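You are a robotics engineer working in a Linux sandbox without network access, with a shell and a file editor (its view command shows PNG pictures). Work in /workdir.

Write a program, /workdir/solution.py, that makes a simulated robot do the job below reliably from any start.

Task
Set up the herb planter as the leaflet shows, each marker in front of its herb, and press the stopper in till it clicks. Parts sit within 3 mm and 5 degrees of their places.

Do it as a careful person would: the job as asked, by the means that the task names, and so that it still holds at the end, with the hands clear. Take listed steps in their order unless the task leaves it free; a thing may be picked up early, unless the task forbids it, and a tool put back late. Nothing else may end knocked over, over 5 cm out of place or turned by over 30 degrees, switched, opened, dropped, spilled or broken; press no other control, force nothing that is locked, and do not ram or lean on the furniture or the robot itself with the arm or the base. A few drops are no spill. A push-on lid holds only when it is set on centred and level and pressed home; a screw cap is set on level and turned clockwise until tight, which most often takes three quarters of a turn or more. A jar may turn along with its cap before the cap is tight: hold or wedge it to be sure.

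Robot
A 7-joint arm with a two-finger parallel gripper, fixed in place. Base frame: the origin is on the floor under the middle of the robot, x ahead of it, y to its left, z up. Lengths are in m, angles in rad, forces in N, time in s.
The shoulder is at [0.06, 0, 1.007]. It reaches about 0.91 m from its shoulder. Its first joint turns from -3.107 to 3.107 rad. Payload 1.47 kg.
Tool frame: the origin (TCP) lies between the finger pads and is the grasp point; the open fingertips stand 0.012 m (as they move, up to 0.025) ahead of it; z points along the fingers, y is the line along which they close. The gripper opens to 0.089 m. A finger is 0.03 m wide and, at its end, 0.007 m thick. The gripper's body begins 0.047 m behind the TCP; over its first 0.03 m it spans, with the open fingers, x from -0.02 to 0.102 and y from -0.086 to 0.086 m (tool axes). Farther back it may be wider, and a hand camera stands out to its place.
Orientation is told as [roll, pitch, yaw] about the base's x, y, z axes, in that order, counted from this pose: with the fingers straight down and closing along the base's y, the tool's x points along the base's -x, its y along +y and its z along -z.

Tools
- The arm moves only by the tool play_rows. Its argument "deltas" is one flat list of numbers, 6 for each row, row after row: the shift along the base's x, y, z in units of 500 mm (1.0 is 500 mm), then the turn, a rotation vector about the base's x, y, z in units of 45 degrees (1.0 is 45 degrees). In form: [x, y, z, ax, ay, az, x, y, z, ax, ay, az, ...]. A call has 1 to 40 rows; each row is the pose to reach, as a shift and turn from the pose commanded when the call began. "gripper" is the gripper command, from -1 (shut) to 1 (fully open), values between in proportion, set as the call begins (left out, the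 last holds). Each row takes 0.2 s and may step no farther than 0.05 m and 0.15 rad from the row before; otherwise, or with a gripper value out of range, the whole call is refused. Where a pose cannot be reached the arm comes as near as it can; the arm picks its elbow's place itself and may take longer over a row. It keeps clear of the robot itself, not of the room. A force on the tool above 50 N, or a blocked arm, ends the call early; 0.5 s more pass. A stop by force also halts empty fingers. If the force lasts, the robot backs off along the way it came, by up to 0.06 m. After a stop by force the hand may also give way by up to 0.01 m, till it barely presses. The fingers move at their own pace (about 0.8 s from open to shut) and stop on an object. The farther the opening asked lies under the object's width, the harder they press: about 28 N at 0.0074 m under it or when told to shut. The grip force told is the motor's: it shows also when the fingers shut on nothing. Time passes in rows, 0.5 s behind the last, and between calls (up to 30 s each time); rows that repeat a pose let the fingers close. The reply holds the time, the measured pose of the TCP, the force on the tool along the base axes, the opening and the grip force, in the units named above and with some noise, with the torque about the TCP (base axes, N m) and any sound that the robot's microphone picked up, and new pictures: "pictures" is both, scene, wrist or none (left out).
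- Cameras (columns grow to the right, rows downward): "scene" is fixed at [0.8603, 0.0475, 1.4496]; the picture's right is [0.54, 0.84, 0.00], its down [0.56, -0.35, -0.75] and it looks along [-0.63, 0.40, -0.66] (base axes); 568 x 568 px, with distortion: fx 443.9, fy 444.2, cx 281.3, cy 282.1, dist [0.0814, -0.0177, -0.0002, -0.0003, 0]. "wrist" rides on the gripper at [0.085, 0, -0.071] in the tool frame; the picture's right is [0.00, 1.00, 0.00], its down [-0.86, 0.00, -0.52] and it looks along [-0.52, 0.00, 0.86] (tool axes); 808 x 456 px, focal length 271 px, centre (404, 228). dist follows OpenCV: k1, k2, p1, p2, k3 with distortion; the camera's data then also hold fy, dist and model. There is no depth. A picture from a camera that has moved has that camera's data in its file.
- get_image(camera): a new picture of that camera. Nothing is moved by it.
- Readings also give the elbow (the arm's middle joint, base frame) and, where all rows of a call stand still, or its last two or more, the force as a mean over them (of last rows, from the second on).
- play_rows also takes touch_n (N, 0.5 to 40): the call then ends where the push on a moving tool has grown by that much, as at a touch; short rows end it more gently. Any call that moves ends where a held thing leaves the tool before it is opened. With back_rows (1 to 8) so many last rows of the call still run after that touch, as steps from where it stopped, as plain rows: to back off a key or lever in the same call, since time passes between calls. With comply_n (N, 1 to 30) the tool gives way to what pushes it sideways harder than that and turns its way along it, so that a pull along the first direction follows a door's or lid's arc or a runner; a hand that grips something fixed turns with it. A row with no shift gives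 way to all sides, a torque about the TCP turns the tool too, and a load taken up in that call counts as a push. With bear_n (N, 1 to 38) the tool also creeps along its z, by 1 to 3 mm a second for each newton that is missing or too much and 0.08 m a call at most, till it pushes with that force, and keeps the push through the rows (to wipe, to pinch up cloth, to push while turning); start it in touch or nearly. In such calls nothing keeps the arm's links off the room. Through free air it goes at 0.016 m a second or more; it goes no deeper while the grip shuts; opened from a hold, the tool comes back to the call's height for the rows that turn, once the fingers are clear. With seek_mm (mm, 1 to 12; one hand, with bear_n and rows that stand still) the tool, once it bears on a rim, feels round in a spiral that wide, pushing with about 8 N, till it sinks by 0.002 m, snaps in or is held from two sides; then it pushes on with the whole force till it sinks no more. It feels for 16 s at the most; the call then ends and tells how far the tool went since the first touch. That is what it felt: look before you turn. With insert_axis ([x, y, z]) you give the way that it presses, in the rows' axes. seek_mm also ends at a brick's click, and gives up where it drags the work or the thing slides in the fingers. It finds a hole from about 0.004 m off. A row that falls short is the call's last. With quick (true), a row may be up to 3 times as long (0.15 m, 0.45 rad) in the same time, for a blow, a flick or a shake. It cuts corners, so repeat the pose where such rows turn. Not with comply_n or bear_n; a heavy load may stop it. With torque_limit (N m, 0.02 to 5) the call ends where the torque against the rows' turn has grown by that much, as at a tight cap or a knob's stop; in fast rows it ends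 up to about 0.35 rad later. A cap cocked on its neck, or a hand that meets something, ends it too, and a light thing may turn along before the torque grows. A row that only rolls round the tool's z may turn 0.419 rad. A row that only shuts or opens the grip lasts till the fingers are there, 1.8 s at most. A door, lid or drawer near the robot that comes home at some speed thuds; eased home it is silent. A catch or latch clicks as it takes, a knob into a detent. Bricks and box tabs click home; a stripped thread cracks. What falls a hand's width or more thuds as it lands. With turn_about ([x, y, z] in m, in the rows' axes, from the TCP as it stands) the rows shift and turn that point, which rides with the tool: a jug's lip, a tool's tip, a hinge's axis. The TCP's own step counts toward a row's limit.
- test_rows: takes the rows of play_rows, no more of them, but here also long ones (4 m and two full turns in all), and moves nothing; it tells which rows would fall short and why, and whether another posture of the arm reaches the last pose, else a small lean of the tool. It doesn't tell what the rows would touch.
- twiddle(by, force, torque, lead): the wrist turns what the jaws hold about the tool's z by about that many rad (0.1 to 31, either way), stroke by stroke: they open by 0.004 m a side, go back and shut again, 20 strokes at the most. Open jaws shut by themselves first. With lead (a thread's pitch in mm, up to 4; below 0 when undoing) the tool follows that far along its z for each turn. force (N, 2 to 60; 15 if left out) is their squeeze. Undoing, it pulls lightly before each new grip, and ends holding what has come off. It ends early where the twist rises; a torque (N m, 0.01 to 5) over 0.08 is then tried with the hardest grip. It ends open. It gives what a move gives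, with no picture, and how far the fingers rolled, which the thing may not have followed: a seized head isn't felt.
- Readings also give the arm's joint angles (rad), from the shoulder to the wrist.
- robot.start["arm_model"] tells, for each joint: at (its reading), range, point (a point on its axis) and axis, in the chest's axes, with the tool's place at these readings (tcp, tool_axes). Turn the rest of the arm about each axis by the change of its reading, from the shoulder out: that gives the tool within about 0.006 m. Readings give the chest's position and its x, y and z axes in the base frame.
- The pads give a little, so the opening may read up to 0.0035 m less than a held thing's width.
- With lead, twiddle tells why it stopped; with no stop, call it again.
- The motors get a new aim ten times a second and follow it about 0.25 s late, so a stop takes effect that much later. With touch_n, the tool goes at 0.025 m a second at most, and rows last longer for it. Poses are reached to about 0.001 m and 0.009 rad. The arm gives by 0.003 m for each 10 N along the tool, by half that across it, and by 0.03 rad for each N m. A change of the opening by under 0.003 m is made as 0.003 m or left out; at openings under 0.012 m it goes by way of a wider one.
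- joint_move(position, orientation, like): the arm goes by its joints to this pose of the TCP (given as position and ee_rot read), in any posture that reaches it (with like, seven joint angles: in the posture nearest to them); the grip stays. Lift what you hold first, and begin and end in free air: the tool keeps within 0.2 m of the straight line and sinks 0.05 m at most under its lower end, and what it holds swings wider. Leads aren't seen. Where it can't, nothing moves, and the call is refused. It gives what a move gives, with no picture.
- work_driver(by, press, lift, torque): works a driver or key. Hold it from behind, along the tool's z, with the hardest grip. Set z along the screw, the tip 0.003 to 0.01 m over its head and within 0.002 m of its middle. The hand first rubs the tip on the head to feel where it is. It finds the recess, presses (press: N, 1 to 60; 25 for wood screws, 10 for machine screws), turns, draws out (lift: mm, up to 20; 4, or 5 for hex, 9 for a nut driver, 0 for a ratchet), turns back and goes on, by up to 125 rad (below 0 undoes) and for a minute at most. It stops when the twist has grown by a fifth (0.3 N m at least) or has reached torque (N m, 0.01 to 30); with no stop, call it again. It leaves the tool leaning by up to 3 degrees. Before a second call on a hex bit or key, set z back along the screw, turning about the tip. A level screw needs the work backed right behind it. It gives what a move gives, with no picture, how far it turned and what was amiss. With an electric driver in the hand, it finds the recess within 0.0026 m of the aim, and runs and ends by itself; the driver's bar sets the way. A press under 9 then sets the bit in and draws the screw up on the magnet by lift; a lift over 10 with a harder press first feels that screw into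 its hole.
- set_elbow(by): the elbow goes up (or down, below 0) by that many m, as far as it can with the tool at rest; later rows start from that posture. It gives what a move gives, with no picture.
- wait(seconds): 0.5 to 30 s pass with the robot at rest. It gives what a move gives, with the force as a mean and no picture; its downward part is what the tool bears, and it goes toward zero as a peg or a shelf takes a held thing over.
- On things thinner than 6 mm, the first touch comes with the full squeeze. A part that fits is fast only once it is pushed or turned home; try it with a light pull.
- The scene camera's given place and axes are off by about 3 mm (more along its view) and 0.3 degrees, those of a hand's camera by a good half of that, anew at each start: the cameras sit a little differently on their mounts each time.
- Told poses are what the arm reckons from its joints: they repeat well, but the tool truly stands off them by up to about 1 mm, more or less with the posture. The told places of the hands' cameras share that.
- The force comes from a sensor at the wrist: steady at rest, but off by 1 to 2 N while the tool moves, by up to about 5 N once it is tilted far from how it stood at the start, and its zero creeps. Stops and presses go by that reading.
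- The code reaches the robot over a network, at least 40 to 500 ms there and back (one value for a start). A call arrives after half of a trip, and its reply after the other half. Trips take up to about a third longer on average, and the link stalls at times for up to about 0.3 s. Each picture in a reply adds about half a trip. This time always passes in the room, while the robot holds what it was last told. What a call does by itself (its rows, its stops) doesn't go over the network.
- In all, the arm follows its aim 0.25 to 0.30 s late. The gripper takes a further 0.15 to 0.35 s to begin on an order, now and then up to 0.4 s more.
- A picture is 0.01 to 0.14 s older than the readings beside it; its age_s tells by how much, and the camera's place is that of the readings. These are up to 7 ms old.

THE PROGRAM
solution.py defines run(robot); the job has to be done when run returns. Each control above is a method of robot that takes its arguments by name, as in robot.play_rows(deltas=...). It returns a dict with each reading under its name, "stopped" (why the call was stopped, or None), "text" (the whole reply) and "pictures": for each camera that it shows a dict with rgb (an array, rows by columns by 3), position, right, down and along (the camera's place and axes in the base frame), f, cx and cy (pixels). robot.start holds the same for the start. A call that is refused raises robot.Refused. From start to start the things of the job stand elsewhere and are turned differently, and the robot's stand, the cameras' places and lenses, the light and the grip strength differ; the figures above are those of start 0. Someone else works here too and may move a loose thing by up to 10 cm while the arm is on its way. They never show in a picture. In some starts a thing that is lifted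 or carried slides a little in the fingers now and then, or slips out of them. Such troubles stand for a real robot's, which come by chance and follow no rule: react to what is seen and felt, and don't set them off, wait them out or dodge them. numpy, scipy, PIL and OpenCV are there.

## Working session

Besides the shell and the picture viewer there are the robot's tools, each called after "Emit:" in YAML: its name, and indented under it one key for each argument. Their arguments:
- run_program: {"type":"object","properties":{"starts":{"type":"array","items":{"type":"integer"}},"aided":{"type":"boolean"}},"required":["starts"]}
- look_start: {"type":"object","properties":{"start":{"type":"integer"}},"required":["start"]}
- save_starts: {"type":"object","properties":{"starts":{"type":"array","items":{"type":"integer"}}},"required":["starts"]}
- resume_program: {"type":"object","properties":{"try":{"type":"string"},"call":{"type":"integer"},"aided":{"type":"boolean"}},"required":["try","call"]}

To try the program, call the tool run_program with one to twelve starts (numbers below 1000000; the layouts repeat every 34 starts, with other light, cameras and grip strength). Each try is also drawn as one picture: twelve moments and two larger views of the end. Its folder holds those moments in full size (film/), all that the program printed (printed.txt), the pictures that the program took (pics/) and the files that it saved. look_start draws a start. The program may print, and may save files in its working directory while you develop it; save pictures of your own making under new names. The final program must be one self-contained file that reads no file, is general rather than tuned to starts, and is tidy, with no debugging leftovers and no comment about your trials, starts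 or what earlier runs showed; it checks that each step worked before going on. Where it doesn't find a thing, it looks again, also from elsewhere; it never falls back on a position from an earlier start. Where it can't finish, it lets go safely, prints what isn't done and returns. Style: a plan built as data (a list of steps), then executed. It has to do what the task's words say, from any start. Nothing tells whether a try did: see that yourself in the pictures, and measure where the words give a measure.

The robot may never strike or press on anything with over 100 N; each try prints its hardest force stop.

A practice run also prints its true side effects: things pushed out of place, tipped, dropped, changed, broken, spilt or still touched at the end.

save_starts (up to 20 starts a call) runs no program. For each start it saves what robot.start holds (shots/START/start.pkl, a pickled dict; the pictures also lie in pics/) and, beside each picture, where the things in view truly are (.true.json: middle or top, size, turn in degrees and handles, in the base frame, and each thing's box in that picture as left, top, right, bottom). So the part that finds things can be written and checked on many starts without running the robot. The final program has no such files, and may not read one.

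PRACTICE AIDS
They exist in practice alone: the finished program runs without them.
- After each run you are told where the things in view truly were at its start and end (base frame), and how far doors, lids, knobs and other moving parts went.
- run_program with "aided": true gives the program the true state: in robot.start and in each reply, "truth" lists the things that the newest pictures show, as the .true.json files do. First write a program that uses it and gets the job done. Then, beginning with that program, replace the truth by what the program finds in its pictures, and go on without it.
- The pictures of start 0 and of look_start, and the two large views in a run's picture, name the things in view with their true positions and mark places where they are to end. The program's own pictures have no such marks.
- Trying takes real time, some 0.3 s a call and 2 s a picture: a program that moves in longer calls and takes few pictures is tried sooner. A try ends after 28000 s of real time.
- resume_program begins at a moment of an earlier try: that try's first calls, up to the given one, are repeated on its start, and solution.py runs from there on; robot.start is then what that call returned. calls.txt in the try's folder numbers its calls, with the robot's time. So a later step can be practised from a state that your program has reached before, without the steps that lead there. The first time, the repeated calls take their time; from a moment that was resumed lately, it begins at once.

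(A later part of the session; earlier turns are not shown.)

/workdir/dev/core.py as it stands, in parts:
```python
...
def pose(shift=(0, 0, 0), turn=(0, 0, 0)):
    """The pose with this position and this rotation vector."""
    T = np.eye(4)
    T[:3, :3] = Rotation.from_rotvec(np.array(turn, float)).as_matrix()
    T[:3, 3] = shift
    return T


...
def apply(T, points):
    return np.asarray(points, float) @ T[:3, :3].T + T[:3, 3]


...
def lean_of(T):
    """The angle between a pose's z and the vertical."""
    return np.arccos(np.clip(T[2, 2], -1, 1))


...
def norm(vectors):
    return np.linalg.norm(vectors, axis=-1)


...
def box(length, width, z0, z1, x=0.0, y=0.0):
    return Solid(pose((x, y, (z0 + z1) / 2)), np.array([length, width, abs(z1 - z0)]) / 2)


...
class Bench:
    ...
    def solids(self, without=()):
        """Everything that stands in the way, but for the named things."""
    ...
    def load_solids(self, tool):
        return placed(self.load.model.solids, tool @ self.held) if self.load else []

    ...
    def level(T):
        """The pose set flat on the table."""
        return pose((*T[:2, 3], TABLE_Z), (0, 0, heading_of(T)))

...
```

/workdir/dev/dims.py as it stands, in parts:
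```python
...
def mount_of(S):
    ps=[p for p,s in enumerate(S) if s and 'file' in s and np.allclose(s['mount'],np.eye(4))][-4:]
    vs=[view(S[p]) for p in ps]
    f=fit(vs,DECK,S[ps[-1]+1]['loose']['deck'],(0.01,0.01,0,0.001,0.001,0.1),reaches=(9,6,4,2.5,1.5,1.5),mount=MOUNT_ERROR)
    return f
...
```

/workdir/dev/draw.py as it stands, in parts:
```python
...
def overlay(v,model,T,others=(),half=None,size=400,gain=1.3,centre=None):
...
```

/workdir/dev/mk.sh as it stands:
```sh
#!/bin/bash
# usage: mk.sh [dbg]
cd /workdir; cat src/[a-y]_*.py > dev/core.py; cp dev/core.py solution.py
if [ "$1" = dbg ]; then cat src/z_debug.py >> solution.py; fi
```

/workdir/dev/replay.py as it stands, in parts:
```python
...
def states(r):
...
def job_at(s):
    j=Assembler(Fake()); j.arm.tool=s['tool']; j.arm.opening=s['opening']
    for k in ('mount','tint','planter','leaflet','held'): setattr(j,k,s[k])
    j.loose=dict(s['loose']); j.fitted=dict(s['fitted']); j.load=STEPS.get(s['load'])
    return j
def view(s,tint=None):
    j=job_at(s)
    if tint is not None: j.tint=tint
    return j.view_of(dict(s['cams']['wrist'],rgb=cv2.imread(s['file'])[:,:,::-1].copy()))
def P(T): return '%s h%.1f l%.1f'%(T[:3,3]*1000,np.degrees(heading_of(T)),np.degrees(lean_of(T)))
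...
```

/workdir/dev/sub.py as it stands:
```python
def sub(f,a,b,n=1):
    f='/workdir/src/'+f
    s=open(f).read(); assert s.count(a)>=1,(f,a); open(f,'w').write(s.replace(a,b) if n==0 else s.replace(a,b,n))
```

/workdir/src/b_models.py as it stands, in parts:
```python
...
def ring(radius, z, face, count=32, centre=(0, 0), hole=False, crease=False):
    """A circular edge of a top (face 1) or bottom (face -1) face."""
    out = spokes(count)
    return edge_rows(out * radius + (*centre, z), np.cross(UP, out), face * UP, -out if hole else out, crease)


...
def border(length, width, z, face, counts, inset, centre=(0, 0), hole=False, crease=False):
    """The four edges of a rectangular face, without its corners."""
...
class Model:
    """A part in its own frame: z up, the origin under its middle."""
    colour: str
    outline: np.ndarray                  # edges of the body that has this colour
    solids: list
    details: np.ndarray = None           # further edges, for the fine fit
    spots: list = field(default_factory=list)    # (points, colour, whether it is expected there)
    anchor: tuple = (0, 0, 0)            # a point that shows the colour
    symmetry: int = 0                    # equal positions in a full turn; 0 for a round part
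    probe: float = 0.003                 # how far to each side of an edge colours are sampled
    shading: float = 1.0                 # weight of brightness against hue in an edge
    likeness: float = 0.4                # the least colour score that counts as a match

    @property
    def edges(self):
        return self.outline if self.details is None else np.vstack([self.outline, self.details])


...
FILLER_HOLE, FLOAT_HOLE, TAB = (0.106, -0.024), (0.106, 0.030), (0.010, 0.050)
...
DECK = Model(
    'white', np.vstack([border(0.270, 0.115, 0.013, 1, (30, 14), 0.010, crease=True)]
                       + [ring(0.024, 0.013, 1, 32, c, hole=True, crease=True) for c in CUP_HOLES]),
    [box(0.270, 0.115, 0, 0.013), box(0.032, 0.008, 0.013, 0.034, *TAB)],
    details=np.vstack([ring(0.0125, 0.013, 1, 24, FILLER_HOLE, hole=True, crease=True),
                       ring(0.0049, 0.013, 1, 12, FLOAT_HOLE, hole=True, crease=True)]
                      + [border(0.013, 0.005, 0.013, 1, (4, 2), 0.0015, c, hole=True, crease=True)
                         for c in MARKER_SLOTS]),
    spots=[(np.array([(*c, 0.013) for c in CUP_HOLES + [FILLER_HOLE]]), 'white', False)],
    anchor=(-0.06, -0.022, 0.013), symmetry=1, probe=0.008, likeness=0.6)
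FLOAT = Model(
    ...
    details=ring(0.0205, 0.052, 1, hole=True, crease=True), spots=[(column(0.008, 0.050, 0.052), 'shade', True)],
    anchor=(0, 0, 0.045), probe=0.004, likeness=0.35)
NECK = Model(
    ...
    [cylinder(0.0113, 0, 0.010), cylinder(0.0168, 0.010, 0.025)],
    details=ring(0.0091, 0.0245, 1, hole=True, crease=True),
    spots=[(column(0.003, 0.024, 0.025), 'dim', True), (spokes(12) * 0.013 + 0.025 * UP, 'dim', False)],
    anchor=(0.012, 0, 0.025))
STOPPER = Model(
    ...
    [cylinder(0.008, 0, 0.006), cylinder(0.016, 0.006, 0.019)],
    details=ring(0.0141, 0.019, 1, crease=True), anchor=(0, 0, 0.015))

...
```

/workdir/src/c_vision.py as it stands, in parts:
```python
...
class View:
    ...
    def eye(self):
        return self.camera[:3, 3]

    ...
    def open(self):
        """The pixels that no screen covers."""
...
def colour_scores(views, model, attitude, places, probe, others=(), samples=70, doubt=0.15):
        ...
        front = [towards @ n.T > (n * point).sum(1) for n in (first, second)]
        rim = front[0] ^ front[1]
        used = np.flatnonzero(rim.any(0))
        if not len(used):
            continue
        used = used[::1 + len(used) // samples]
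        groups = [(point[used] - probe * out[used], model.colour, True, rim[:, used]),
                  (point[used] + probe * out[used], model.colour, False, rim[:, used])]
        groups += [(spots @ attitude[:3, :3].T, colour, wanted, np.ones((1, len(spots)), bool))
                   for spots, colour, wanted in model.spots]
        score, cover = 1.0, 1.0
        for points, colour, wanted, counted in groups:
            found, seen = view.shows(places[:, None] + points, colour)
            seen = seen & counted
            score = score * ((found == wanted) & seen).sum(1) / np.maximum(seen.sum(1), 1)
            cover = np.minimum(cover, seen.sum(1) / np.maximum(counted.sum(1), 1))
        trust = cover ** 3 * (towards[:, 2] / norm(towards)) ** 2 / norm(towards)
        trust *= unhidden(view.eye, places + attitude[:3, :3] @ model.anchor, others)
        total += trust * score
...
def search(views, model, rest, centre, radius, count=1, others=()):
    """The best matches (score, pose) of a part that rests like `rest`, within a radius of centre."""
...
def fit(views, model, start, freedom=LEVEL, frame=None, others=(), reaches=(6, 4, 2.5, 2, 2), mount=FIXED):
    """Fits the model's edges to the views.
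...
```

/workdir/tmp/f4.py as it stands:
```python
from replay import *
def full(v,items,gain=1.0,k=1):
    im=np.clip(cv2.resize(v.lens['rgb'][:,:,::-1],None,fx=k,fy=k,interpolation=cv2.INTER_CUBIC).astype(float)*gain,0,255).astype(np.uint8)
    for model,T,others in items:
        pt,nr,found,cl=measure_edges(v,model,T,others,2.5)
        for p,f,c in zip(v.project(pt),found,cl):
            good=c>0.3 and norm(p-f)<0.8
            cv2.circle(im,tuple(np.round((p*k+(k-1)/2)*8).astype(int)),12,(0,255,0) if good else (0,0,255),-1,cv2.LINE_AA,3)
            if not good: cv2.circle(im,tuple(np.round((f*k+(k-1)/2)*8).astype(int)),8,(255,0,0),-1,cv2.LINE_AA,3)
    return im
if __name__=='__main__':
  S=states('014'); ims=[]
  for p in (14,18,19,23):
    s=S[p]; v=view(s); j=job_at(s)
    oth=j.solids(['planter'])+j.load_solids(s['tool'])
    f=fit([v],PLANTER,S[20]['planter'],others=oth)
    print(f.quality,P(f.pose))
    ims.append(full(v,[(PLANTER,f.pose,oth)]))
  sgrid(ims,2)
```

```bash
cd /workdir && tail -22 runs/016_start102/log.txt | cut -c1-200; echo; sed -n '/== .*thyme cup/,$p' runs/016_start105/log.txt | cut -c1-200; tail -8 runs/016_start100/log.txt | cut -c1-260;  grep -n "thyme marker" runs/016_start104/log.txt | cut -c1-170 | sed -n 3,16p
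```

```text
[c210 p76 t548]       fit thyme seedling 1 q0.78 n22 [338.4 543.6 819. ] h-25.6 l0.0 d [-0.  -0.  -1.6] r[0. 0. 0.] TRUE d[ 0.6 -0.6  8. ] yaw -115.0 tilt 0
[c210 p76 t548]       fit thyme seedling 1 q0.76 n22 [338.4 543.6 819. ] h-25.6 l0.0 d [-0.  -0.   2.4] r[0. 0. 0.] TRUE d[ 0.6 -0.6  8. ] yaw -115.0 tilt 0
[c210 p76 t548]       fit thyme seedling 1 q0.58 n22 [338.4 543.6 811.3] h-25.6 l0.0 d [-0.  -0.  -1.3] r[-0.  0.  0.] TRUE d[ 0.6 -0.6 15.7] yaw -115.0 tilt 0
[c210 p76 t548]       fit deck 1 q1.00 n63 [294.2 528.9 798. ] h4.6 l0.0 d [0.1 0.1 0. ] r[-0.  0.  0.] TRUE d[ 0.7 -0.9 -0. ] yaw 5.0 tilt 0
[c212 p77 t550]       fit thyme seedling 1 q0.87 n37 [338.2 544.2 826.7] h-25.1 l0.5 d [0. 0. 0.] r[-0. -0.  0.] TRUE d[-0.4  0.4  0.3] yaw -115.0 tilt 1
[c212 p77 t550]       fit thyme seedling 1 q0.84 n37 [338.1 544.2 826.9] h-25.1 l0.5 d [ 0.  -0.   0.2] r[-0. -0.  0.] TRUE d[-0.4  0.4  0.1] yaw -115.0 tilt 1
[c212 p77 t550]       fit thyme seedling 1 q0.84 n37 [338.2 544.2 826.9] h-25.1 l0.5 d [-0.  -0.   3.2] r[-0. -0.  0.] TRUE d[-0.4  0.4  0.1] yaw -115.0 tilt 1
[c212 p77 t550]       fit thyme seedling 1 q0.69 n25 [338.1 544.2 820.8] h-25.1 l0.5 d [-0.  -0.   0.1] r[-0.  0.  0.] TRUE d[-0.4  0.4  6.2] yaw -115.0 tilt 1
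[c212 p77 t550]       fit thyme seedling 1 q0.66 n23 [338.1 544.2 817.7] h-25.1 l0.5 d [-0. -0.  1.] r[-0.  0.  0.] TRUE d[-0.4  0.4  9.3] yaw -115.0 tilt 1
[c212 p77 t550]       fit thyme seedling 1 q0.66 n22 [338.1 544.2 811.1] h-25.1 l0.5 d [-0.  -0.  -1.6] r[-0.  0.  0.] TRUE d[-0.4  0.4 15.9] yaw -115.0 tilt 1
[c212 p77 t550]       fit deck 1 q1.00 n62 [294.5 528.7 798.1] h4.6 l0.0 d [ 0.3 -0.2  0.1] r[-0.  0. -0.] TRUE d[ 0.5 -0.8 -0.1] yaw 5.0 tilt 0
[c212 p77 t550]    line_up (True, '[-0.4 -0.1 51.7] r[-0.5  0.1  0.3]') 10.3s
[c213 p77 t554]    lower ('47.6', 5, '[337.8 544.6 846.8] h-25.3 l0.9', [-0.7, 0.0, 1.3]) 5.9s
[c214 p77 t556]    set_opening (0.045, 0.0449) 6.2s
[c216 p78 t559]       fit deck 1 q1.00 n48 [294.5 528.9 798.3] h4.6 l0.0 d [0.  0.2 0.3] r[-0.  0. -0.] TRUE d[ 0.5 -0.9 -0.3] yaw 5.0 tilt 0
[c216 p78 t559]       fit thyme seedling 1 q1.00 n7 [337.9 544.4 774.9] h-25.4 l0.2 d [-0.6 -0.1 -0.3] r[ 0.  -0.2  0. ] TRUE d[ 0.3 -0.5  0.1] yaw -114.0 tilt 0
[c216 p78 t559]    inspect ('thyme seedling', '[-0.6 -0.1 -0.3] r[ 0.  -0.2 -0. ]') 0.0s
[c216 p78 t559] ==  rosemary marker
[c216 p78 t559]    choose_grasp ('rosemary marker', 0.007, 0.027, '[636.8 533.5 789.8] h-86.3 l48.0', [0.79, 0.75, 0.79, -0.89, 0.0, 0.84, -0.0]) 2.9s
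[c217 p78 t564]    set_opening (0.027, 0.0341) 5.0s
[c218 p78 t568]    stop: stopped in row 11: the held thing left the tool; the commanded pose is now the measured one [] F [-0.3, -0.1, -0.6] w 0.0264 [418.2 555.4 925.3] h-42.8 l13.8
[c218 p78 t568] TROUBLE a move was stopped: stopped in row 11: the held thing left the tool; the commanded pose is now the measured one ['do', 'pick', 'approach', 'travel', 'follow']

[c117 p42 t322] ==  thyme cup
[c117 p42 t322]    choose_grasp ('thyme cup', 0.055, 0.075, '[ 687.8 -185.7  803.5] h45.0 l6.0', [0.65, -0.29, 0.8, 2.07, 0.0, -0.1, -0.0]) 13.7s
[c118 p42 t335]    set_opening (0.075, 0.0747) 6.4s
[c119 p42 t341]    travel ('[ 687.8 -185.7  875.7] h45.0 l6.0', [0.01, 0.74, -0.48, 1.32, 0.45, 1.13, 1.82]) 3.9s
[c120 p43 t342]       fit rosemary cup 1 q0.76 n110 [ 689.7 -181.1  740. ] h45.1 l0.0 d [3.6 1.9 0. ] r[0.  0.  0.1] TRUE d[1.3 0.1 0. ] yaw 128.0 tilt 0
[c122 p43 t347]    lower ('53.1', 4, '[ 688.4 -181.7  822.5] h45.2 l6.3', [0.0, -0.1, -0.1]) 2.0s
[c123 p44 t348]       fit rosemary cup 1 q0.73 n114 [ 689.9 -180.7  740. ] h45.0 l0.0 d [0.4 0.1 0. ] r[ 0.   0.  -0.1] TRUE d[ 1.1 -0.3  0. ] yaw 128.0 tilt 0
[c123 p44 t348]       search rosemary cup 1 ['0.72 [ 689.7 -178.1  740. ] h45.1 l0.0'] 0.0s
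[c123 p44 t348]       fit rosemary cup 1 q0.74 n114 [ 689.9 -180.7  740. ] h44.9 l0.0 d [-1.7 -2.   0. ] r[ 0.   0.  -0.2] TRUE d[ 1.1 -0.3  0. ] yaw 128.0 tilt 0
[c125 p44 t352]    lower ('18.6', 4, '[ 689.  -182.3  803.3] h45.1 l5.8', [0.0, -0.1, 0.1]) 1.6s
[c126 p44 t354]    set_opening (0, 0.0) 1.6s
[c126 p44 t354] TROUBLE the fingers missed the thyme cup ['run', 'do', 'pick']
[c160 p57 t434]       fit basil seedling 1 q0.98 n31 [390.5 359.3 740. ] h120.5 l0.0 d [-3.9 -2.7  0. ] r[0.  0.  0.5] TRUE d[1.5 1.7 0. ] yaw -12.0 tilt 0
[c162 p58 t436]       fit basil seedling 1 q0.98 n32 [390.4 359.7 740. ] h120.6 l0.0 d [ 0.3 -0.1  0. ] r[0.  0.  0.1] TRUE d[1.6 1.3 0. ] yaw -12.0 tilt 0
[c164 p58 t442]    lower ('73.0', 4, '[390.2 359.5 806.2] h120.4 l0.4', [0.2, -0.7, 0.1]) 3.3s
[c165 p58 t444]    set_opening (0, 0.036) 2.4s
[c166 p59 t445]       fit basil seedling 1 q0.96 n36 [390.1 360.2 740. ] h120.6 l0.0 d [0.6 0.  0. ] r[ 0. -0. -0.] TRUE d[ 0.9  0.9 -0. ] yaw -12.0 tilt 0
[c168 p59 t457]    truly slid purple basil seedling [   8.7  -27.5 -156.8] tilt 0 w 0.0243
[c168 p59 t457]    stop: stopped in row 23: the held thing left the tool; the commanded pose is now the measured one ['heard: thud'] F [0.0, -0.8, 0.2] w 0.0243 [455.7 272.6 963.2] h170.2 l0.3
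[c168 p59 t457] TROUBLE a move was stopped: stopped in row 23: the held thing left the tool; the commanded pose is now the measured one ['do', 'place', 'travel', 'follow']
379:[c271 p94 t800]    choose_grasp ('thyme marker', 0.04, 0.06, '[648.3 173.7 787.6] h131.2 l6.0', [0.61, 0.29, 0.79, 1.14, -0.0, 0.1, 0.0]) 2.2s
382:[c274 p95 t812]       fit thyme marker 1 q1.00 n40 [646.5 173.2 744. ] h44.2 l0.0 d [-1.7  2.1  0. ] r[0. 0. 3.] TRUE d[-0.5 -0.2  0. ] yaw 45.0 tilt 0
384:[c277 p96 t819]       fit thyme marker 1 q0.70 n40 [646.6 173.3 744. ] h43.8 l0.0 d [ 0.2 -0.1  0. ] r[ 0.   0.  -0.4] TRUE d[-0.6 -0.3  0. ] yaw 45.0 tilt 0
385:[c277 p96 t819]       search thyme marker 1 ['0.84 [647.4 173.2 744. ] h48.0 l0.0'] 0.3s
386:[c277 p96 t819]       fit thyme marker 1 q0.66 n40 [646.1 173.9 744. ] h46.8 l0.0 d [-0.4  1.4  0. ] r[ 0.   0.  -1.1] TRUE d[-0.1 -0.9  0. ] yaw 45.0 tilt 0
389:[c281 p97 t828]       fit thyme marker 1 q0.76 n24 [646.5 173.4 744. ] h44.4 l0.0 d [-0.   0.1 -0. ] r[-0.  -0.   0.6] TRUE d[-0.5 -0.4  0. ] yaw 45.0 tilt 0
391:[c285 p98 t843]       fit thyme marker 1 q0.10 n45 [452.  409.4 856.9] h120.3 l0.1 d [-0.  0.  0.] r[-0.  0.  0.] TRUE d[-1.  -0.4 -3.9] yaw 120.0 tilt 0
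392:[c285 p98 t843]       fit thyme marker 1 q0.92 n45 [452.  409.4 853.7] h120.3 l0.1 d [-0.   0.  -3.2] r[-0.  0. -0.] TRUE d[-1.  -0.4 -0.7] yaw 120.0 tilt 0
393:[c285 p98 t843]       fit thyme marker 1 q0.92 n45 [452.  409.4 853.7] h120.3 l0.1 d [-0.   0.  -0.2] r[-0.  0. -0.] TRUE d[-1.  -0.4 -0.7] yaw 120.0 tilt 0
394:[c285 p98 t843]       fit thyme marker 1 q0.92 n45 [452.  409.4 853.7] h120.3 l0.1 d [-0.  -0.   2.8] r[-0.  0. -0.] TRUE d[-1.  -0.4 -0.7] yaw 120.0 tilt 0
395:[c285 p98 t843]       fit thyme marker 1 q0.55 n49 [452.  409.5 846. ] h120.3 l0.1 d [ 0.   0.  -0.9] r[ 0. -0. -0.] TRUE d[-1.  -0.4  7. ] yaw 120.0 tilt 0
396:[c285 p98 t843]       fit thyme marker 1 q0.54 n49 [452.  409.5 846. ] h120.3 l0.1 d [ 0.  -0.   3.1] r[ 0. -0. -0.] TRUE d[-1.  -0.4  7. ] yaw 120.0 tilt 0
397:[c285 p98 t843]    SLID thyme marker [-0.   0.  -3.2] r[-0.  0. -0.]
399:[c287 p99 t847]       fit thyme marker 1 q1.00 n25 [451.7 409.2 814. ] h119.8 l0.5 d [-0. -0. -0.] r[-0.  0. -0.] TRUE d[-0.6 -0.4  0. ] yaw 119.0 tilt 0
```

```bash
cd /workdir && cat > dev/stat.py <<'E'
import sys,re,glob
for d in sorted(sum([glob.glob('/workdir/runs/%s*'%a) for a in sys.argv[1:]],[])):
    out=[];cur=None
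    for l in open(d+'/log.txt'):
        m=re.match(r'\[c(\d+) p(\d+) t(\d+)\] (.*)',l)
        if not m: continue
        t=m.group(4)
        if t.startswith('== '):
            n=t[3:].split(); cur=dict(n=n[0][:2]+n[-1][:1] if len(n)>1 else n[0][:3],l=0,i='',g=''); out.append(cur)
        elif cur and 'line_up' in t: cur['l']+=1
        elif cur and 'choose_grasp' in t: cur['g']+='/%d'%round(float(re.search(r" l([\d.]+)'",t).group(1)))+('f' if 'marker\', 0.007' in t else '')
        elif cur and ' inspect ' in t:
            v=re.findall(r'-?\d+\.\d*',t.split(',',1)[1])
            cur['i']='None' if not v else '' if max(abs(float(x)) for x in v[:3])<1.5 and max(abs(float(x)) for x in v[3:5])<2 else '(%s)'%','.join(v[:5])
    print(d.split('start')[-1],' '.join('%s%s%s%s'%(c['n'],c['g'].replace('/0','',1) if c['g']=='/0' else c['g'],'' if c['l']==1 else '*%d'%c['l'],c['i']) for c in out))
E
python3 dev/stat.py 016
```

```text
100 flo dec roc bac/6 thc/6 ros bas*0
101 flo dec/12 roc/18 bac thc/6 ros bas/6 ths/6 rom bam/6 thm/6 fin sto/6
102 flo/12 dec*2 roc(-1.5,-0.3,0.5,-0.1,0.5) bac/6 thc/12 ros bas ths rom/48f*0
103 flo dec roc/6 bac thc ros/0/0 bas ths/6 rom bam thm fin(1.5,-0.2,1.,0.1,-0.2) sto/6*2
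104 flo*2 dec roc/36(0.,0.3,1.7,-0.,-0.) bac/0/0 thc/6 ros/6 bas/6 ths rom bam/6 thm/6 fin sto/6*7(1.6,-0.,0.8,0.1,0.6)
105 flo dec*2 roc bac/6 thc/6*0
```

```bash
cd /workdir && cat > dev/step.sh <<'E'
#!/bin/bash
# usage: step.sh run name [exclude]
f=$(ls -d /workdir/runs/$1*|head -1)/log.txt
awk -v n="$2" '/== /{on=index($0,n)>0} on' $f | grep -v "${3:-zzzz}" | sed 's/the force on the tool changed by as much as was asked; the commanded pose now lies on the row.s line, as far as the tool came//; s/ t[0-9]*\] */] /; s/ \+/ /g; s/ l0.0 / /' | cut -c1-${W:-170}
E
chmod +x dev/step.sh; dev/step.sh 016_start104 "filler neck" "search\|travel\|set_op" | tail -12; dev/step.sh 016_start104 stopper "search\|travel\|set_op\|fit deck\|stop:" | awk '!(/fit stopper/ && p==$2){print} {p=$2}' | head -60
```

```text
[c311 p107] fit filler neck 1 q0.86 n71 [495.9 365.1 813.7] h119.9 l0.3 d [ 0. -0. -0.3] r[ 0. -0. 0.] TRUE d[-0.9 -0.1 -0.2] yaw -166.0 tilt 0
[c311 p107] fit filler neck 1 q0.86 n71 [495.9 365.1 813.7] h119.9 l0.3 d [ 0. -0. 2.7] r[-0. -0. 0.] TRUE d[-0.9 -0.1 -0.2] yaw -166.0 tilt 0
[c311 p107] fit filler neck 1 q0.31 n71 [495.9 365.1 806.6] h119.9 l0.2 d [ 0. 0. -1.3] r[0. 0. 0.] TRUE d[-0.9 -0.1 6.9] yaw -166.0 tilt 0
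[c311 p107] fit filler neck 1 q0.27 n71 [495.9 365.1 805.1] h119.9 l0.3 d [0. 0. 1.1] r[0. 0. 0.] TRUE d[-0.9 -0.1 8.4] yaw -166.0 tilt 0
[c311 p107] fit filler neck 1 q0.36 n61 [495.9 365.1 799.4] h119.9 l0.3 d [ 0. -0. -0.5] r[-0. 0. -0.] TRUE d[-0.9 -0.1 14.1] yaw -166.0 tilt 0
[c311 p107] fit deck 1 q0.89 n44 [463.8 469. 797.1] h-60.1 d [ 0.1 -0.1 -0.9] r[-0. 0. 0.] TRUE d[-0.8 -1. 0.9] yaw -60.0 tilt 0
[c311 p107] line_up (True, '[-0. 0. 13.8] r[-0.2 -0.1 -0. ]') 18.9s
[c312 p107] stop: stopped in row 7: the force on the tool changed by as much as was asked; the commanded pose now lies on the row's line, as far along as the tool got [] 
[c312 p107] lower ('15.8', 5, '[496.3 365.1 838.5] h119.8 l0.5', [-0.6, 0.4, 0.3]) 7.7s
[c315 p108] fit deck 1 q0.99 n56 [464. 468.9 797.1] h-60.1 d [ 0.2 0.2 -0.9] r[ 0. -0. -0.] TRUE d[-1. 0.1 0.9] yaw -60.0 tilt 0
[c315 p108] fit filler neck 1 q0.92 n78 [496.4 365.2 801.5] h119.8 l0.2 d [ 0.1 -0.4 1.3] r[-0.1 -0.2 -0.1] TRUE d[-0.4 -0.2 -1. ] yaw -167.0 tilt 0
[c315 p108] inspect ('filler neck', '[ 0.1 -0.4 1.3] r[-0.1 -0.2 0. ]') 0.0s
[c315 p108] == stopper
[c315 p108] choose_grasp ('stopper', 0.032, 0.052000000000000005, '[501.4 238.8 774.3] h150.0 l6.0', [0.5, 0.5, 0.77, 1.02, -0.0, -0.1, 0.0]) 11.6s
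[c318 p109] fit stopper 1 q0.80 n76 [497.4 240.1 740. ] h150.0 d [2.7 0.9 0. ] r[0. 0. 0.] TRUE d[-0.4 -0.1 -0.5] yaw 40.0 tilt 0
[c320 p109] lower ('86.0', 4, '[499.3 239.5 795. ] h150.4 l5.8', [-0.9, 0.5, 0.1]) 4.2s
[c321 p110] fit stopper 1 q0.95 n76 [497.5 240.2 740. ] h149.9 d [ 0. -0.1 0. ] r[ 0. 0. -0.1] TRUE d[-0.5 -0.2 -0.5] yaw 40.0 tilt 0
[c323 p110] lower ('21.2', 4, '[498.4 238.9 774. ] h150.0 l6.3', [-0.5, 0.5, 0.2]) 2.0s
[c325 p111] fit stopper 1 q0.97 n59 [497.5 240.2 739.9] h149.9 d [-0. 0. -0.1] r[0. 0. 0.] TRUE d[-0.5 -0.2 0.6] yaw 40.0 tilt 1
[c328 p112] fit stopper 1 q0.97 n59 [496.4 365.5 856.3] h135.1 l0.1 d [-0. -0. -0.] r[ 0. 0. -0.] TRUE d[-0.4 -0.5 0.2] yaw 26.0 tilt 1
[c330 p113] fit stopper 1 q0.97 n59 [497.3 363.1 829.2] h134.7 l0.1 d [-0. -0. -0.] r[ 0. 0. -0.] TRUE d[-0.3 -0.1 0.3] yaw 25.0 tilt 1
[c332 p114] fit stopper 1 q0.97 n59 [497.3 363.1 829.2] h134.7 l0.1 d [-0. -0. -0.] r[ 0. 0. -0.] TRUE d[-0.3 -0.1 0.3] yaw 25.0 tilt 1
[c334 p115] fit stopper 1 q0.97 n59 [498.4 362.5 829.4] h134.9 l0.1 d [-0. -0. -0.] r[ 0. 0. -0.] TRUE d[-0.4 -0.5 0.1] yaw 25.0 tilt 1
[c334 p115] line_up (True, '[-0.3 -0.2 10.3] r[ 0.1 -0.1 0.1]') 9.7s
[c335 p115] lower ('12.3', 5, '[499.6 360.5 860.1] h134.9 l6.2', [-0.7, 0.3, 0.7]) 2.4s
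[c338 p116] fit stopper 1 q0.98 n59 [497.4 362.6 828.6] h134.9 l0.1 d [-0. -0. -0.] r[ 0. 0. -0.] TRUE d[-0.4 -0.6 0.9] yaw 25.0 tilt 1
[c338 p116] line_up (True, '[0.4 0.2 9.6] r[ 0.1 -0.1 0.1]') 2.8s
[c339 p116] lower ('11.6', 5, '[498.3 361.6 859.5] h134.9 l6.2', [-0.8, 0.3, 0.5]) 2.5s
[c342 p117] fit stopper 1 q0.98 n59 [496.5 362.8 828.7] h134.9 l0.2 d [-0. -0. -0.] r[ 0. 0. -0.] TRUE d[-0.6 -0.8 -0.2] yaw 25.0 tilt 1
[c344 p118] fit stopper 1 q0.97 n59 [497.3 364. 829.6] h134.9 l0.2 d [-0. -0. -0.] r[ 0. 0. -0.] TRUE d[-0.4 -1. -0.1] yaw 25.0 tilt 1
[c346 p119] fit stopper 1 q0.98 n59 [497.5 363.2 829.3] h134.4 l0.4 d [-0. -0. -0.] r[ 0. 0. -0.] TRUE d[-0.4 -1.2 0.2] yaw 25.0 tilt 1
[c346 p119] line_up (True, '[ 0.5 0.2 10.3] r[-0.3 0.2 -0.4]') 9.3s
[c347 p119] lower ('12.3', 5, '[498.4 362.2 859.6] h134.4 l5.9', [-0.7, 0.2, 0.5]) 2.4s
[c350 p120] fit stopper 1 q0.97 n59 [497.6 361.7 828.8] h134.9 l0.2 d [-0. -0. -0.] r[ 0. 0. -0.] TRUE d[-0.7 -0.7 0.7] yaw 25.0 tilt 1
[c352 p121] fit stopper 1 q0.97 n59 [496.6 361.8 828.8] h134.9 l0.1 d [-0. -0. -0.] r[ 0. 0. -0.] TRUE d[-0.6 -0.8 0.7] yaw 25.0 tilt 1
[c352 p121] line_up (True, '[0.2 1.4 9.9] r[ 0.1 -0.1 0.1]') 5.9s
[c353 p121] lower ('11.9', 5, '[497.7 360.6 859.4] h134.8 l6.2', [-1.0, 0.4, 0.9]) 2.2s
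[c356 p122] fit stopper 1 q0.98 n59 [498.1 361.9 828.8] h134.9 l0.1 d [-0. 0. -0.] r[ 0. 0. -0.] TRUE d[-1.1 -0.9 0.7] yaw 25.0 tilt 1
[c358 p123] fit stopper 1 q0.97 n59 [498.9 362.3 828.7] h134.9 l0.6 d [-0. -0. -0.] r[ 0. 0. -0.] TRUE d[-0.8 -0.2 0.8] yaw 25.0 tilt 0
[c360 p124] fit stopper 1 q0.97 n59 [498.3 362.1 829.1] h134.4 l0.2 d [-0. 0. -0.] r[ 0. 0. -0.] TRUE d[-0.4 -0.1 0.4] yaw 25.0 tilt 1
[c360 p124] line_up (True, '[-0.8 -0.1 10. ] r[ 0.1 -0.1 -0.4]') 10.6s
[c361 p124] lower ('12.0', 5, '[499.3 360.8 859.8] h134.4 l6.2', [-0.9, 0.5, 0.8]) 3.9s
[c364 p125] fit stopper 1 q0.95 n59 [498.3 363.1 828.6] h134.9 l0.1 d [-0. -0. -0.] r[ 0. 0. -0.] TRUE d[-0.3 -0.1 -0.1] yaw 25.0 tilt 1
[c364 p125] line_up (True, '[-0. -0.6 9.6] r[ 0.1 -0.1 0.1]') 4.4s
[c365 p125] lower ('11.6', 5, '[499. 362.6 859.1] h134.9 l6.2', [-1.0, 0.5, 0.6]) 4.5s
[c368 p126] fit stopper 1 q0.97 n59 [495.7 363.9 828.5] h134.9 l0.2 d [-0. -0. -0.] r[0. 0. 0.] TRUE d[-0.7 -0.9 -0. ] yaw 25.0 tilt 1
[c368 p126] line_up (True, '[2. 0.5 9.5] r[ 0.1 -0.1 0.1]') 4.4s
[c369 p126] lower ('11.5', 5, '[496.8 363. 855. ] h134.9 l6.0', [-1.3, 0.3, 0.9]) 6.4s
[c370 p126] lower ('14.0', 28, '[497.5 363.6 853.9] h134.9 l6.0', [-1.6, 0.4, 1.2]) 13.3s
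[c373 p127] fit stopper 1 q0.91 n59 [496.2 363.7 819.9] h134.9 l0.6 d [1.6 0.3 0.8] r[0.1 0.6 0. ] TRUE d[-0.1 0.2 0.6] yaw 26.0 tilt 0
[c373 p127] inspect ('stopper', '[ 1.6 -0. 0.8] r[0.1 0.6 0. ]') 0.1s
```

```bash
cd /workdir && dev/step.sh 016_start105 deck "search\|travel\|set_op" | awk '!(/fit / && p==$2$4){print} {p=$2$4}' | head -40;  dev/step.sh 016_start105 float "search\|travel\|set_op" | grep "planter\|inspect"
```

```text
[c39 p16] == deck
[c39 p16] choose_grasp ('deck', 0.008, 0.028, '[ 346.1 -353.8 780.9] h88.4 l0.0', [0.45, -0.89, 0.78, 0.71, 0.0, -0.0, 0.0]) 0.4s
[c42 p17] fit deck 1 q1.00 n206 [ 296.3 -342.4 740. ] h-91.6 d [-0. -0.1 0. ] r[ 0. 0. -0.1] TRUE d[ 1.7 -0.6 0. ] yaw -92.0 tilt 0
[c44 p17] lower ('70.2', 4, '[ 345.7 -353.5 811.8] h88.2 l0.1', [-0.2, 0.0, -0.2]) 2.8s
[c45 p18] fit deck 1 q0.99 n171 [ 296.2 -342.3 740. ] h-91.7 d [-0.1 -0.1 0. ] r[ 0. 0. -0.] TRUE d[ 1.8 -0.7 0. ] yaw -92.0 tilt 0
[c47 p18] lower ('31.1', 4, '[ 346.1 -353.7 780.2] h88.7 l0.3', [-0.1, 0.2, -0.2]) 1.6s
[c49 p19] fit deck 1 q0.99 n132 [ 296. -342.6 740.1] h-91.3 l0.1 d [ 0.2 -0.2 0.1] r[-0. -0.1 0.4] TRUE d[ 2. -0.5 -0.1] yaw -91.0 tilt 0
[c52 p20] fit planter 1 q0.92 n88 [ 471.9 -379.1 740. ] h-82.8 d [-0.1 -0.1 0. ] r[0. 0. 0.1] TRUE d[ 2.1 0.1 -0.5] yaw -83.0 tilt 0
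[c54 p21] fit deck 1 q0.98 n132 [ 472.6 -379.8 857. ] h-82.6 l0.2 d [ 0. 0. -0.1] r[0. 0. 0.] TRUE d[ 1.4 -0.2 0. ] yaw -83.0 tilt 0
[c56 p22] fit deck 1 q0.99 n132 [ 472.2 -378.3 831.2] h-82.7 l0.4 d [ 0. 0. -0.1] r[0. 0. 0.] TRUE d[ 1.7 -0.8 -0.1] yaw -83.0 tilt 0
[c58 p23] fit deck 1 q0.99 n132 [ 471.5 -379.3 830.3] h-82.7 l0.2 d [ 0. 0. -0.1] r[0. 0. 0.] TRUE d[ 1.6 0.3 -0.3] yaw -83.0 tilt 0
[c60 p24] fit deck 1 q0.99 n132 [ 471.5 -379.3 830.8] h-82.7 l0.2 d [ 0. 0.1 -0.1] r[0. 0. 0.] TRUE d[1.6 0.3 0.2] yaw -83.0 tilt 0
[c62 p25] fit deck 1 q0.99 n133 [ 473.3 -379.2 831.2] h-83.2 l0.2 d [ 0. 0.1 -0.1] r[0.1 0. 0. ] TRUE d[ 1.7 0.1 -0.2] yaw -83.0 tilt 0
[c62 p25] line_up (True, '[ 0.3 1.2 33.3] r[-0.1 -0.2 -0.4]') 16.5s
[c63 p25] stop: stopped in row 10: the force on the tool changed by as much as was asked; the commanded pose now lies on the row's line, as far along as the tool got [] F
[c63 p25] lower ('35.3', 5, '[ 524.1 -382.8 844. ] h96.9 l0.2', [-0.4, 0.1, -1.6]) 4.1s
[c66 p26] fit deck 1 q0.99 n132 [ 472. -379.5 830.5] h-82.6 l0.1 d [-0. 0.1 -0.1] r[0.1 0. 0. ] TRUE d[ 2. -0.5 -0.5] yaw -83.0 tilt 0
[c68 p27] fit deck 1 q0.99 n134 [ 472.2 -378.2 830.7] h-82.6 l0.1 d [-0. 0.1 -0.1] r[0.1 0. 0. ] TRUE d[1.8 0.2 0.3] yaw -83.0 tilt 0
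[c70 p28] fit deck 1 q0.99 n134 [ 472.4 -379.1 831.7] h-83.1 l0.3 d [-0. 0.1 -0.1] r[0.1 0. 0. ] TRUE d[1.5 0.2 0.3] yaw -83.0 tilt 0
[c70 p28] line_up (True, '[ 0.2 0.3 33.8] r[-0.2 0.3 -0.3]') 12.1s
[c71 p28] stop: stopped in row 11: the force on the tool changed by as much as was asked; the commanded pose now lies on the row's line, as far along as the tool got [] F
[c71 p28] lower ('35.8', 5, '[ 523.9 -383.5 838.3] h97.0 l0.5', [-0.1, 0.4, -0.9]) 4.2s
[c74 p29] fit deck 1 q0.99 n174 [ 472.5 -379.8 798.2] h-83.0 l0.2 d [0.9 0.4 0.2] r[-0.1 -0.1 -0.2] TRUE d[ 1.5 -0.2 -0.2] yaw -83.0 tilt 0
[c74 p29] inspect ('deck', '[0.8 0.5 0.2] r[-0.1 -0.1 0. ]') 0.1s
[c33 p14] fit planter 1 q0.97 n48 [ 472.1 -379.2 740. ] h-82.8 d [ 0.3 -0.1 0. ] r[0. 0. 0.] TRUE d[ 1.9 0.2 -0.5] yaw -83.0 tilt 0
[c35 p15] fit planter 1 q0.94 n32 [ 472. -378.6 740. ] h-82.8 d [-0.6 -0.1 0. ] r[ 0. 0. -0.] TRUE d[ 2. -0.4 -0.5] yaw -83.0 tilt 0
[c39 p16] fit planter 1 q0.95 n42 [ 472.1 -379.2 740. ] h-82.9 d [ 0.6 -0. 0. ] r[ 0. 0. -0.] TRUE d[ 1.9 0.2 -0.5] yaw -83.0 tilt 0
[c39 p16] inspect ('float', '[ 0.1 -0.2 -0.2] r[-0. 0.1 -0. ]') 0.1s
```

```bash
cd /workdir && dev/step.sh 016_start104 stopper | grep "deck" | head -8; cat > tmp/f9.py <<'E'
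from f4 import *
S=states('016_start104'); ims=[]
for p in (107,112,113,115):
    s=S[p]; v=view(s); j=job_at(s)
    oth=j.solids(['planter','deck'])+j.load_solids(s['tool'])
    ims.append(full(v,[(DECK,S[p+1]['planter']@s['fitted']['deck'],oth)]))
sgrid(ims,2)
E
dev/py tmp/f9.py
```

```text
[c328 p112] fit deck 1 q0.87 n55 [465. 466.7 797. ] h-60.2 d [ 2.3 -0.2 -1. ] r[ 0. -0. -0.1] TRUE d[-2. 2.3 1. ] yaw -60.0 tilt 0
[c330 p113] fit deck 1 q0.89 n57 [465.4 466.3 797. ] h-60.1 d [ 0.6 0.1 -1. ] r[ 0. -0. 0.] TRUE d[-2.4 2.7 1. ] yaw -60.0 tilt 0
[c332 p114] fit deck 1 q0.88 n58 [465.4 466.3 797. ] h-60.2 d [-0. 0. -1.] r[ 0. -0. -0.] TRUE d[-2.4 2.7 1. ] yaw -60.0 tilt 0
[c334 p115] fit deck 1 q0.87 n54 [465.7 466.3 797. ] h-60.2 d [ 0.1 0.3 -1. ] r[ 0. -0. -0.] TRUE d[-2.7 2.7 1. ] yaw -60.0 tilt 0
[c338 p116] fit deck 1 q0.88 n57 [465.5 466.2 796.9] h-60.2 d [-0. -0.2 -1.1] r[ 0. -0. -0.] TRUE d[-2.5 2.8 1.1] yaw -60.0 tilt 0
[c342 p117] fit deck 1 q0.86 n58 [465.6 466.4 797.1] h-60.2 d [-0.1 0.1 -0.9] r[ 0. -0. 0.] TRUE d[-2.6 2.6 0.9] yaw -60.0 tilt 0
[c344 p118] fit deck 1 q0.86 n58 [465.4 466.5 797. ] h-60.1 d [-0.2 -0.1 -1. ] r[ 0. -0. 0.] TRUE d[-2.4 2.5 1. ] yaw -60.0 tilt 0
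[c346 p119] fit deck 1 q0.88 n57 [465.7 466.6 797. ] h-60.2 d [ 0. 0.3 -1. ] r[ 0. 0. -0.] TRUE d[-2.7 2.4 1. ] yaw -60.0 tilt 0
```

View /workdir/tmp/a.png

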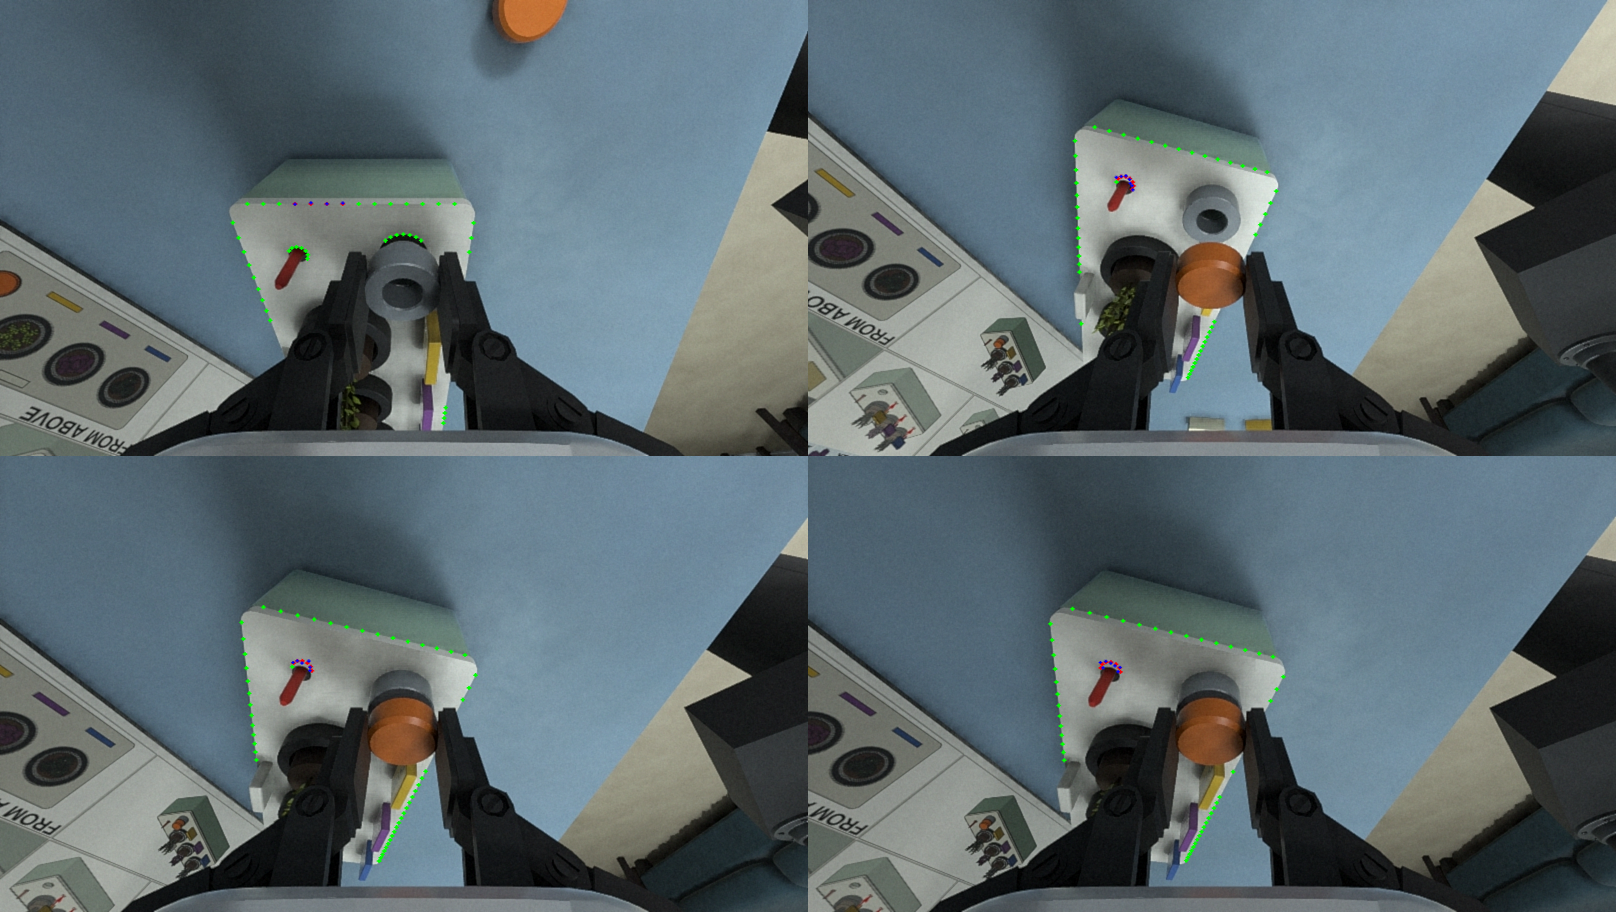

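```bash
cd /workdir && cp -r src src_v1 && cat > tmp/e.py <<'E'
from sub import sub
b='b_models.py'
sub(b,"""                      + [border(0.013, 0.005,""","""                      + [border(0.013, 0.005,""") if 0 else None
sub(b,"""    details=np.vstack([ring(0.0125, 0.013, 1, 24, FILLER_HOLE""","""    details=np.vstack([border(0.270, 0.115, 0.007, -1, (30, 14), 0.010),
                       ring(0.0125, 0.013, 1, 24, FILLER_HOLE""")
sub(b,"[box(0.270, 0.115, 0, 0.013), box(0.032","[box(0.270, 0.115, 0.007, 0.013), box(0.260, 0.105, 0, 0.007), box(0.032")
sub(b,"details=ring(0.0091, 0.0245, 1, hole=True, crease=True),","details=np.vstack([ring(0.0091, 0.0245, 1, hole=True, crease=True), ring(0.011, 0, -1, 24)]),")
sub(b,"details=ring(0.0141, 0.019, 1, crease=True), anchor","details=np.vstack([ring(0.0141, 0.019, 1, crease=True), ring(0.0078, 0, -1, 24)]), anchor")
sub(b,"    spots: list = field(default_factory=list)    # (points, colour, whether it is expected there)\n",
      "    spots: list = field(default_factory=list)    # (points, colour, whether it is expected there)\n    hollow: bool = False                 # the spots mark holes, which show only from above\n")
sub(b,"anchor=(-0.06, -0.022, 0.013), symmetry=1","hollow=True, anchor=(-0.06, -0.022, 0.013), symmetry=1")
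sub(b,"anchor=(0, 0, 0.045), probe","hollow=True, anchor=(0, 0, 0.045), probe")
sub(b,"    anchor=(0.012, 0, 0.025))","    hollow=True, anchor=(0.012, 0, 0.025))")
c='c_vision.py'
sub(c,"""        groups += [(spots @ attitude[:3, :3].T, colour, wanted, np.ones((1, len(spots)), bool))
                   for spots, colour, wanted in model.spots]
""","""        if not model.hollow or lean_of(attitude) < 0.3:
            groups += [(spots @ attitude[:3, :3].T, colour, wanted, np.ones((1, len(spots)), bool))
                       for spots, colour, wanted in model.spots]
""")
E
dev/py tmp/e.py && dev/mk.sh dbg && cat > tmp/f10.py <<'E'
from dims import *
import core
for r in sys.argv[1:]:
    S=states(r); out=[]
    for z in (0.001,0.0003):
      D=[];Q=[]
      for p,s in enumerate(S):
        if s and 'file' in s and 'deck' in s['fitted'] and s['truth']:
            j=job_at(s); v=view(s); t=[t for t in s['truth'] if t['name']=='planter deck']
            if not t or norm(v.eye-j.planter[:3,3])>0.35 or norm(s['tool'][:2,3]-j.planter[:2,3])>0.13: continue
            f=fit([v],DECK,j.level(j.planter)@s['fitted']['deck'],(0.01,0.01,z,0.002,0.002,0.1),others=j.solids(['planter','deck'])+j.load_solids(s['tool']))
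            D.append(np.r_[(f.pose[:3,3]-t[0]['centre']+(0,0,0.017))*1000]); Q.append(f.quality)
      D=np.array(D); m=np.median(D,0)
      print(r,z,len(D),'med',m,'sd',D.std(0),'max',abs(D-m).max(0),'q',np.percentile(Q,[0,10,50]))
E
dev/py tmp/f10.py 016_start104 016_start101 016_start103; dev/py dev/dims.py 016_start101 016_start103 016_start104 016_start102
```

```text
016_start104 0.001 61 med [ 0.76  0.3  -0.96] sd [0.82 1.33 0.25] max [1.97 3.15 0.74] q [0.7  0.7  0.97]
016_start104 0.0003 61 med [ 0.81  0.3  -0.34] sd [0.92 1.4  0.16] max [2.23 3.31 0.63] q [0.61 0.67 0.92]
016_start101 0.001 49 med [ 0.13 -0.09 -0.02] sd [0.46 0.28 0.13] max [1.15 0.59 0.24] q [0.78 0.96 1.  ]
016_start101 0.0003 49 med [ 0.13 -0.08 -0.01] sd [0.46 0.28 0.08] max [1.15 0.59 0.2 ] q [0.78 0.96 1.  ]
016_start103 0.001 51 med [-0.07  0.37  0.13] sd [0.34 0.7  0.19] max [0.95 2.01 0.48] q [0.7  0.86 1.  ]
016_start103 0.0003 51 med [-0.08  0.37  0.07] sd [0.33 0.7  0.12] max [0.95 2.05 0.27] q [0.7  0.86 1.  ]
mount [-1.12 -0.44 -0.15] r[0.14 0.1  0.17] 0.9955908
mount [-0.6   0.53  1.18] r[-0.04  0.02  0.04] 0.96848136
mount [0.   1.74 0.12] r[-0.05  0.2   0.12] 0.99647266
mount [ 1.13  1.63 -2.54] r[-0.05 -0.   -0.05] 0.9401869
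float q [0.92 0.94 0.95]
   flank z0 r11.0   n  96 clear 0.96 out -0.15 up -0.00  mad 0.28
   flank z0 r3.0    n 260 clear 1.00 out -0.04 up -0.00  mad 0.20
   z0.2 r10.5       n 249 clear 0.98 out +0.24 up +0.49  mad 0.17
   z20.0 r11.0      n 418 clear 1.00 out -0.03 up -0.15  mad 0.14
deck q [0.82 0.93 0.97]
   border end       n  51 clear 1.00 out -0.06 up +0.17  mad 0.45
   border side      n 702 clear 0.98 out +0.08 up -0.02  mad 0.16
   cup              n 883 clear 0.99 out -0.07 up +0.09  mad 0.18
   fill             n 301 clear 0.97 out -0.02 up +0.07  mad 0.18
   float            n 170 clear 0.98 out -0.01 up -0.01  mad 0.28
   slotend          n 141 clear 1.00 out -0.06 up +0.12  mad 0.31
   slotside         n 281 clear 0.98 out -0.03 up +0.05  mad 0.11
rosemary cup q [0.61 0.78 0.85]
   flank z0 r23.4   n  99 clear 1.00 out +0.05 up -0.00  mad 0.30
   flank z0 r27.9   n 150 clear 1.00 out +0.04 up +0.00  mad 0.23
   z0.0 r21.0       n 536 clear 0.94 out +0.37 up +0.80  mad 0.64
   z40.0 r27.8      n 608 clear 0.90 out +0.08 up -0.02  mad 0.29
   z52.0 r20.5      n1643 clear 0.94 out -0.02 up -0.06  mad 0.28
   z52.0 r27.4      n2221 clear 0.98 out +0.13 up -0.27  mad 0.38
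rosemary seedling q [0.77 0.83 0.86]
   flank z0 r18.0   n 854 clear 1.00 out -0.01 up +0.00  mad 0.18
   z0.7 r17.3       n 769 clear 0.98 out +0.34 up +1.67  mad 0.25
   z58.0 r18.0      n 401 clear 0.89 out +0.12 up +0.24  mad 0.31
rosemary marker q [0.3  0.82 0.88]
   flank z0 r19.8   n 345 clear 0.99 out -0.03 up -0.00  mad 0.27
   flank z0 r5.5    n  86 clear 0.70 out +0.63 up -0.00  mad 0.46
   z0.0 r1.5        n  75 clear 0.76 out -0.24 up +0.09  mad 0.31
   z14.3 r3.2       n 150 clear 1.00 out +0.05 up +0.17  mad 0.18
   z36.0 r19.7      n 207 clear 0.99 out +0.10 up -0.15  mad 0.28
   z36.0 r3.1       n1285 clear 0.95 out +0.04 up +0.06  mad 0.33
filler neck q [0.   0.77 0.83]
   flank z0 r16.8   n  48 clear 1.00 out -0.05 up -0.00  mad 0.71
   z10.0 r16.8      n 173 clear 0.93 out +0.02 up +0.19  mad 0.39
   z24.3 r16.7      n 566 clear 1.00 out +0.05 up +0.34  mad 0.45
   z24.5 r9.1       n 512 clear 1.00 out +0.12 up -0.04  mad 0.36
stopper q [0.   0.79 0.88]
   flank z0 r16.0   n  57 clear 0.96 out -0.09 up +0.00  mad 0.26
   z17.0 r15.8      n 280 clear 1.00 out +0.05 up +0.19  mad 0.31
   z19.0 r14.1      n 478 clear 0.91 out -0.06 up +0.06  mad 0.35
   z6.0 r16.0       n 216 clear 0.94 out -0.19 up -0.26  mad 0.29
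```

```bash
cd /workdir && cat > tmp/f11.py <<'E'
from dims import *
ims=[]
S=states('016_start104'); good=S[108]['planter']
for p,c in ((112,(0.135,0.03,0.01)),(113,(0.135,0.03,0.01)),(107,(0.135,0.0,0.01))):
    s=S[p]; v=view(s); j=job_at(s); oth=j.solids(['planter','deck'])+j.load_solids(s['tool'])
    T=j.level(S[60]['planter'])@s['fitted']['deck']
    f=fit([v],DECK,T,(0.01,0.01,0.0005,0.002,0.002,0.1),others=oth); print(f.quality,P(f.pose))
    ims.append(overlay(v,DECK,f.pose,oth,half=0.045,size=500,gain=1.2,centre=apply(T,c)))
S=states('016_start102')
ps=[p for p,s in enumerate(S) if s and 'file' in s and np.allclose(s['mount'],np.eye(4))][-4:]
f=mount_of(S)
for p,c in zip(ps[:3],((0.1,0.04,0.01),(0.1,-0.04,0.01),(-0.1,-0.04,0.01))):
    S[p]['mount']=f.mount; v=view(S[p])
    ims.append(overlay(v,DECK,f.pose,(),half=0.06,size=500,gain=1.0,centre=apply(f.pose,c)))
sgrid(ims,3)
E
dev/py tmp/f11.py; grep calibrate runs/016*/log.txt
```

```text
0.9111693 [463.89 468.8  797.37] h-60.2 l0.0
0.9464856 [463.95 468.97 797.27] h-60.2 l0.0
0.91523397 [463.83 468.87 797.4 ] h-60.1 l0.0
runs/016_start100/log.txt:[c26 p13 t84]    calibrate ('[-0.1  1.7 -0.5] r[-0. -0.  0.]', array([-0.6, -0.1,  0. ])) 20.6s
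runs/016_start101/log.txt:[c17 p9 t67]    calibrate ('[-1.1 -0.4 -0.1] r[0.2 0.1 0.2]', array([2.7, 1.7, 3. ])) 33.2s
runs/016_start102/log.txt:[c26 p13 t84]    calibrate ('[ 1.1  1.8 -2.5] r[-0.  -0.  -0.1]', array([-0.5, -0. , -0.9])) 20.9s
runs/016_start103/log.txt:[c17 p9 t67]    calibrate ('[-0.6  0.5  1.2] r[-0.  0.  0.]', array([-0.9,  0.3,  0.8])) 34.1s
runs/016_start104/log.txt:[c26 p13 t98]    calibrate ('[0.1 1.8 0.2] r[-0.   0.2  0.1]', array([-0.6,  3.4,  1.9])) 22.1s
runs/016_start105/log.txt:[c17 p9 t66]    calibrate ('[ 0.8 -1.4 -2.1] r[-0. -0. -0.]', array([-0.6, -0.7, -0.6])) 36.4s
```

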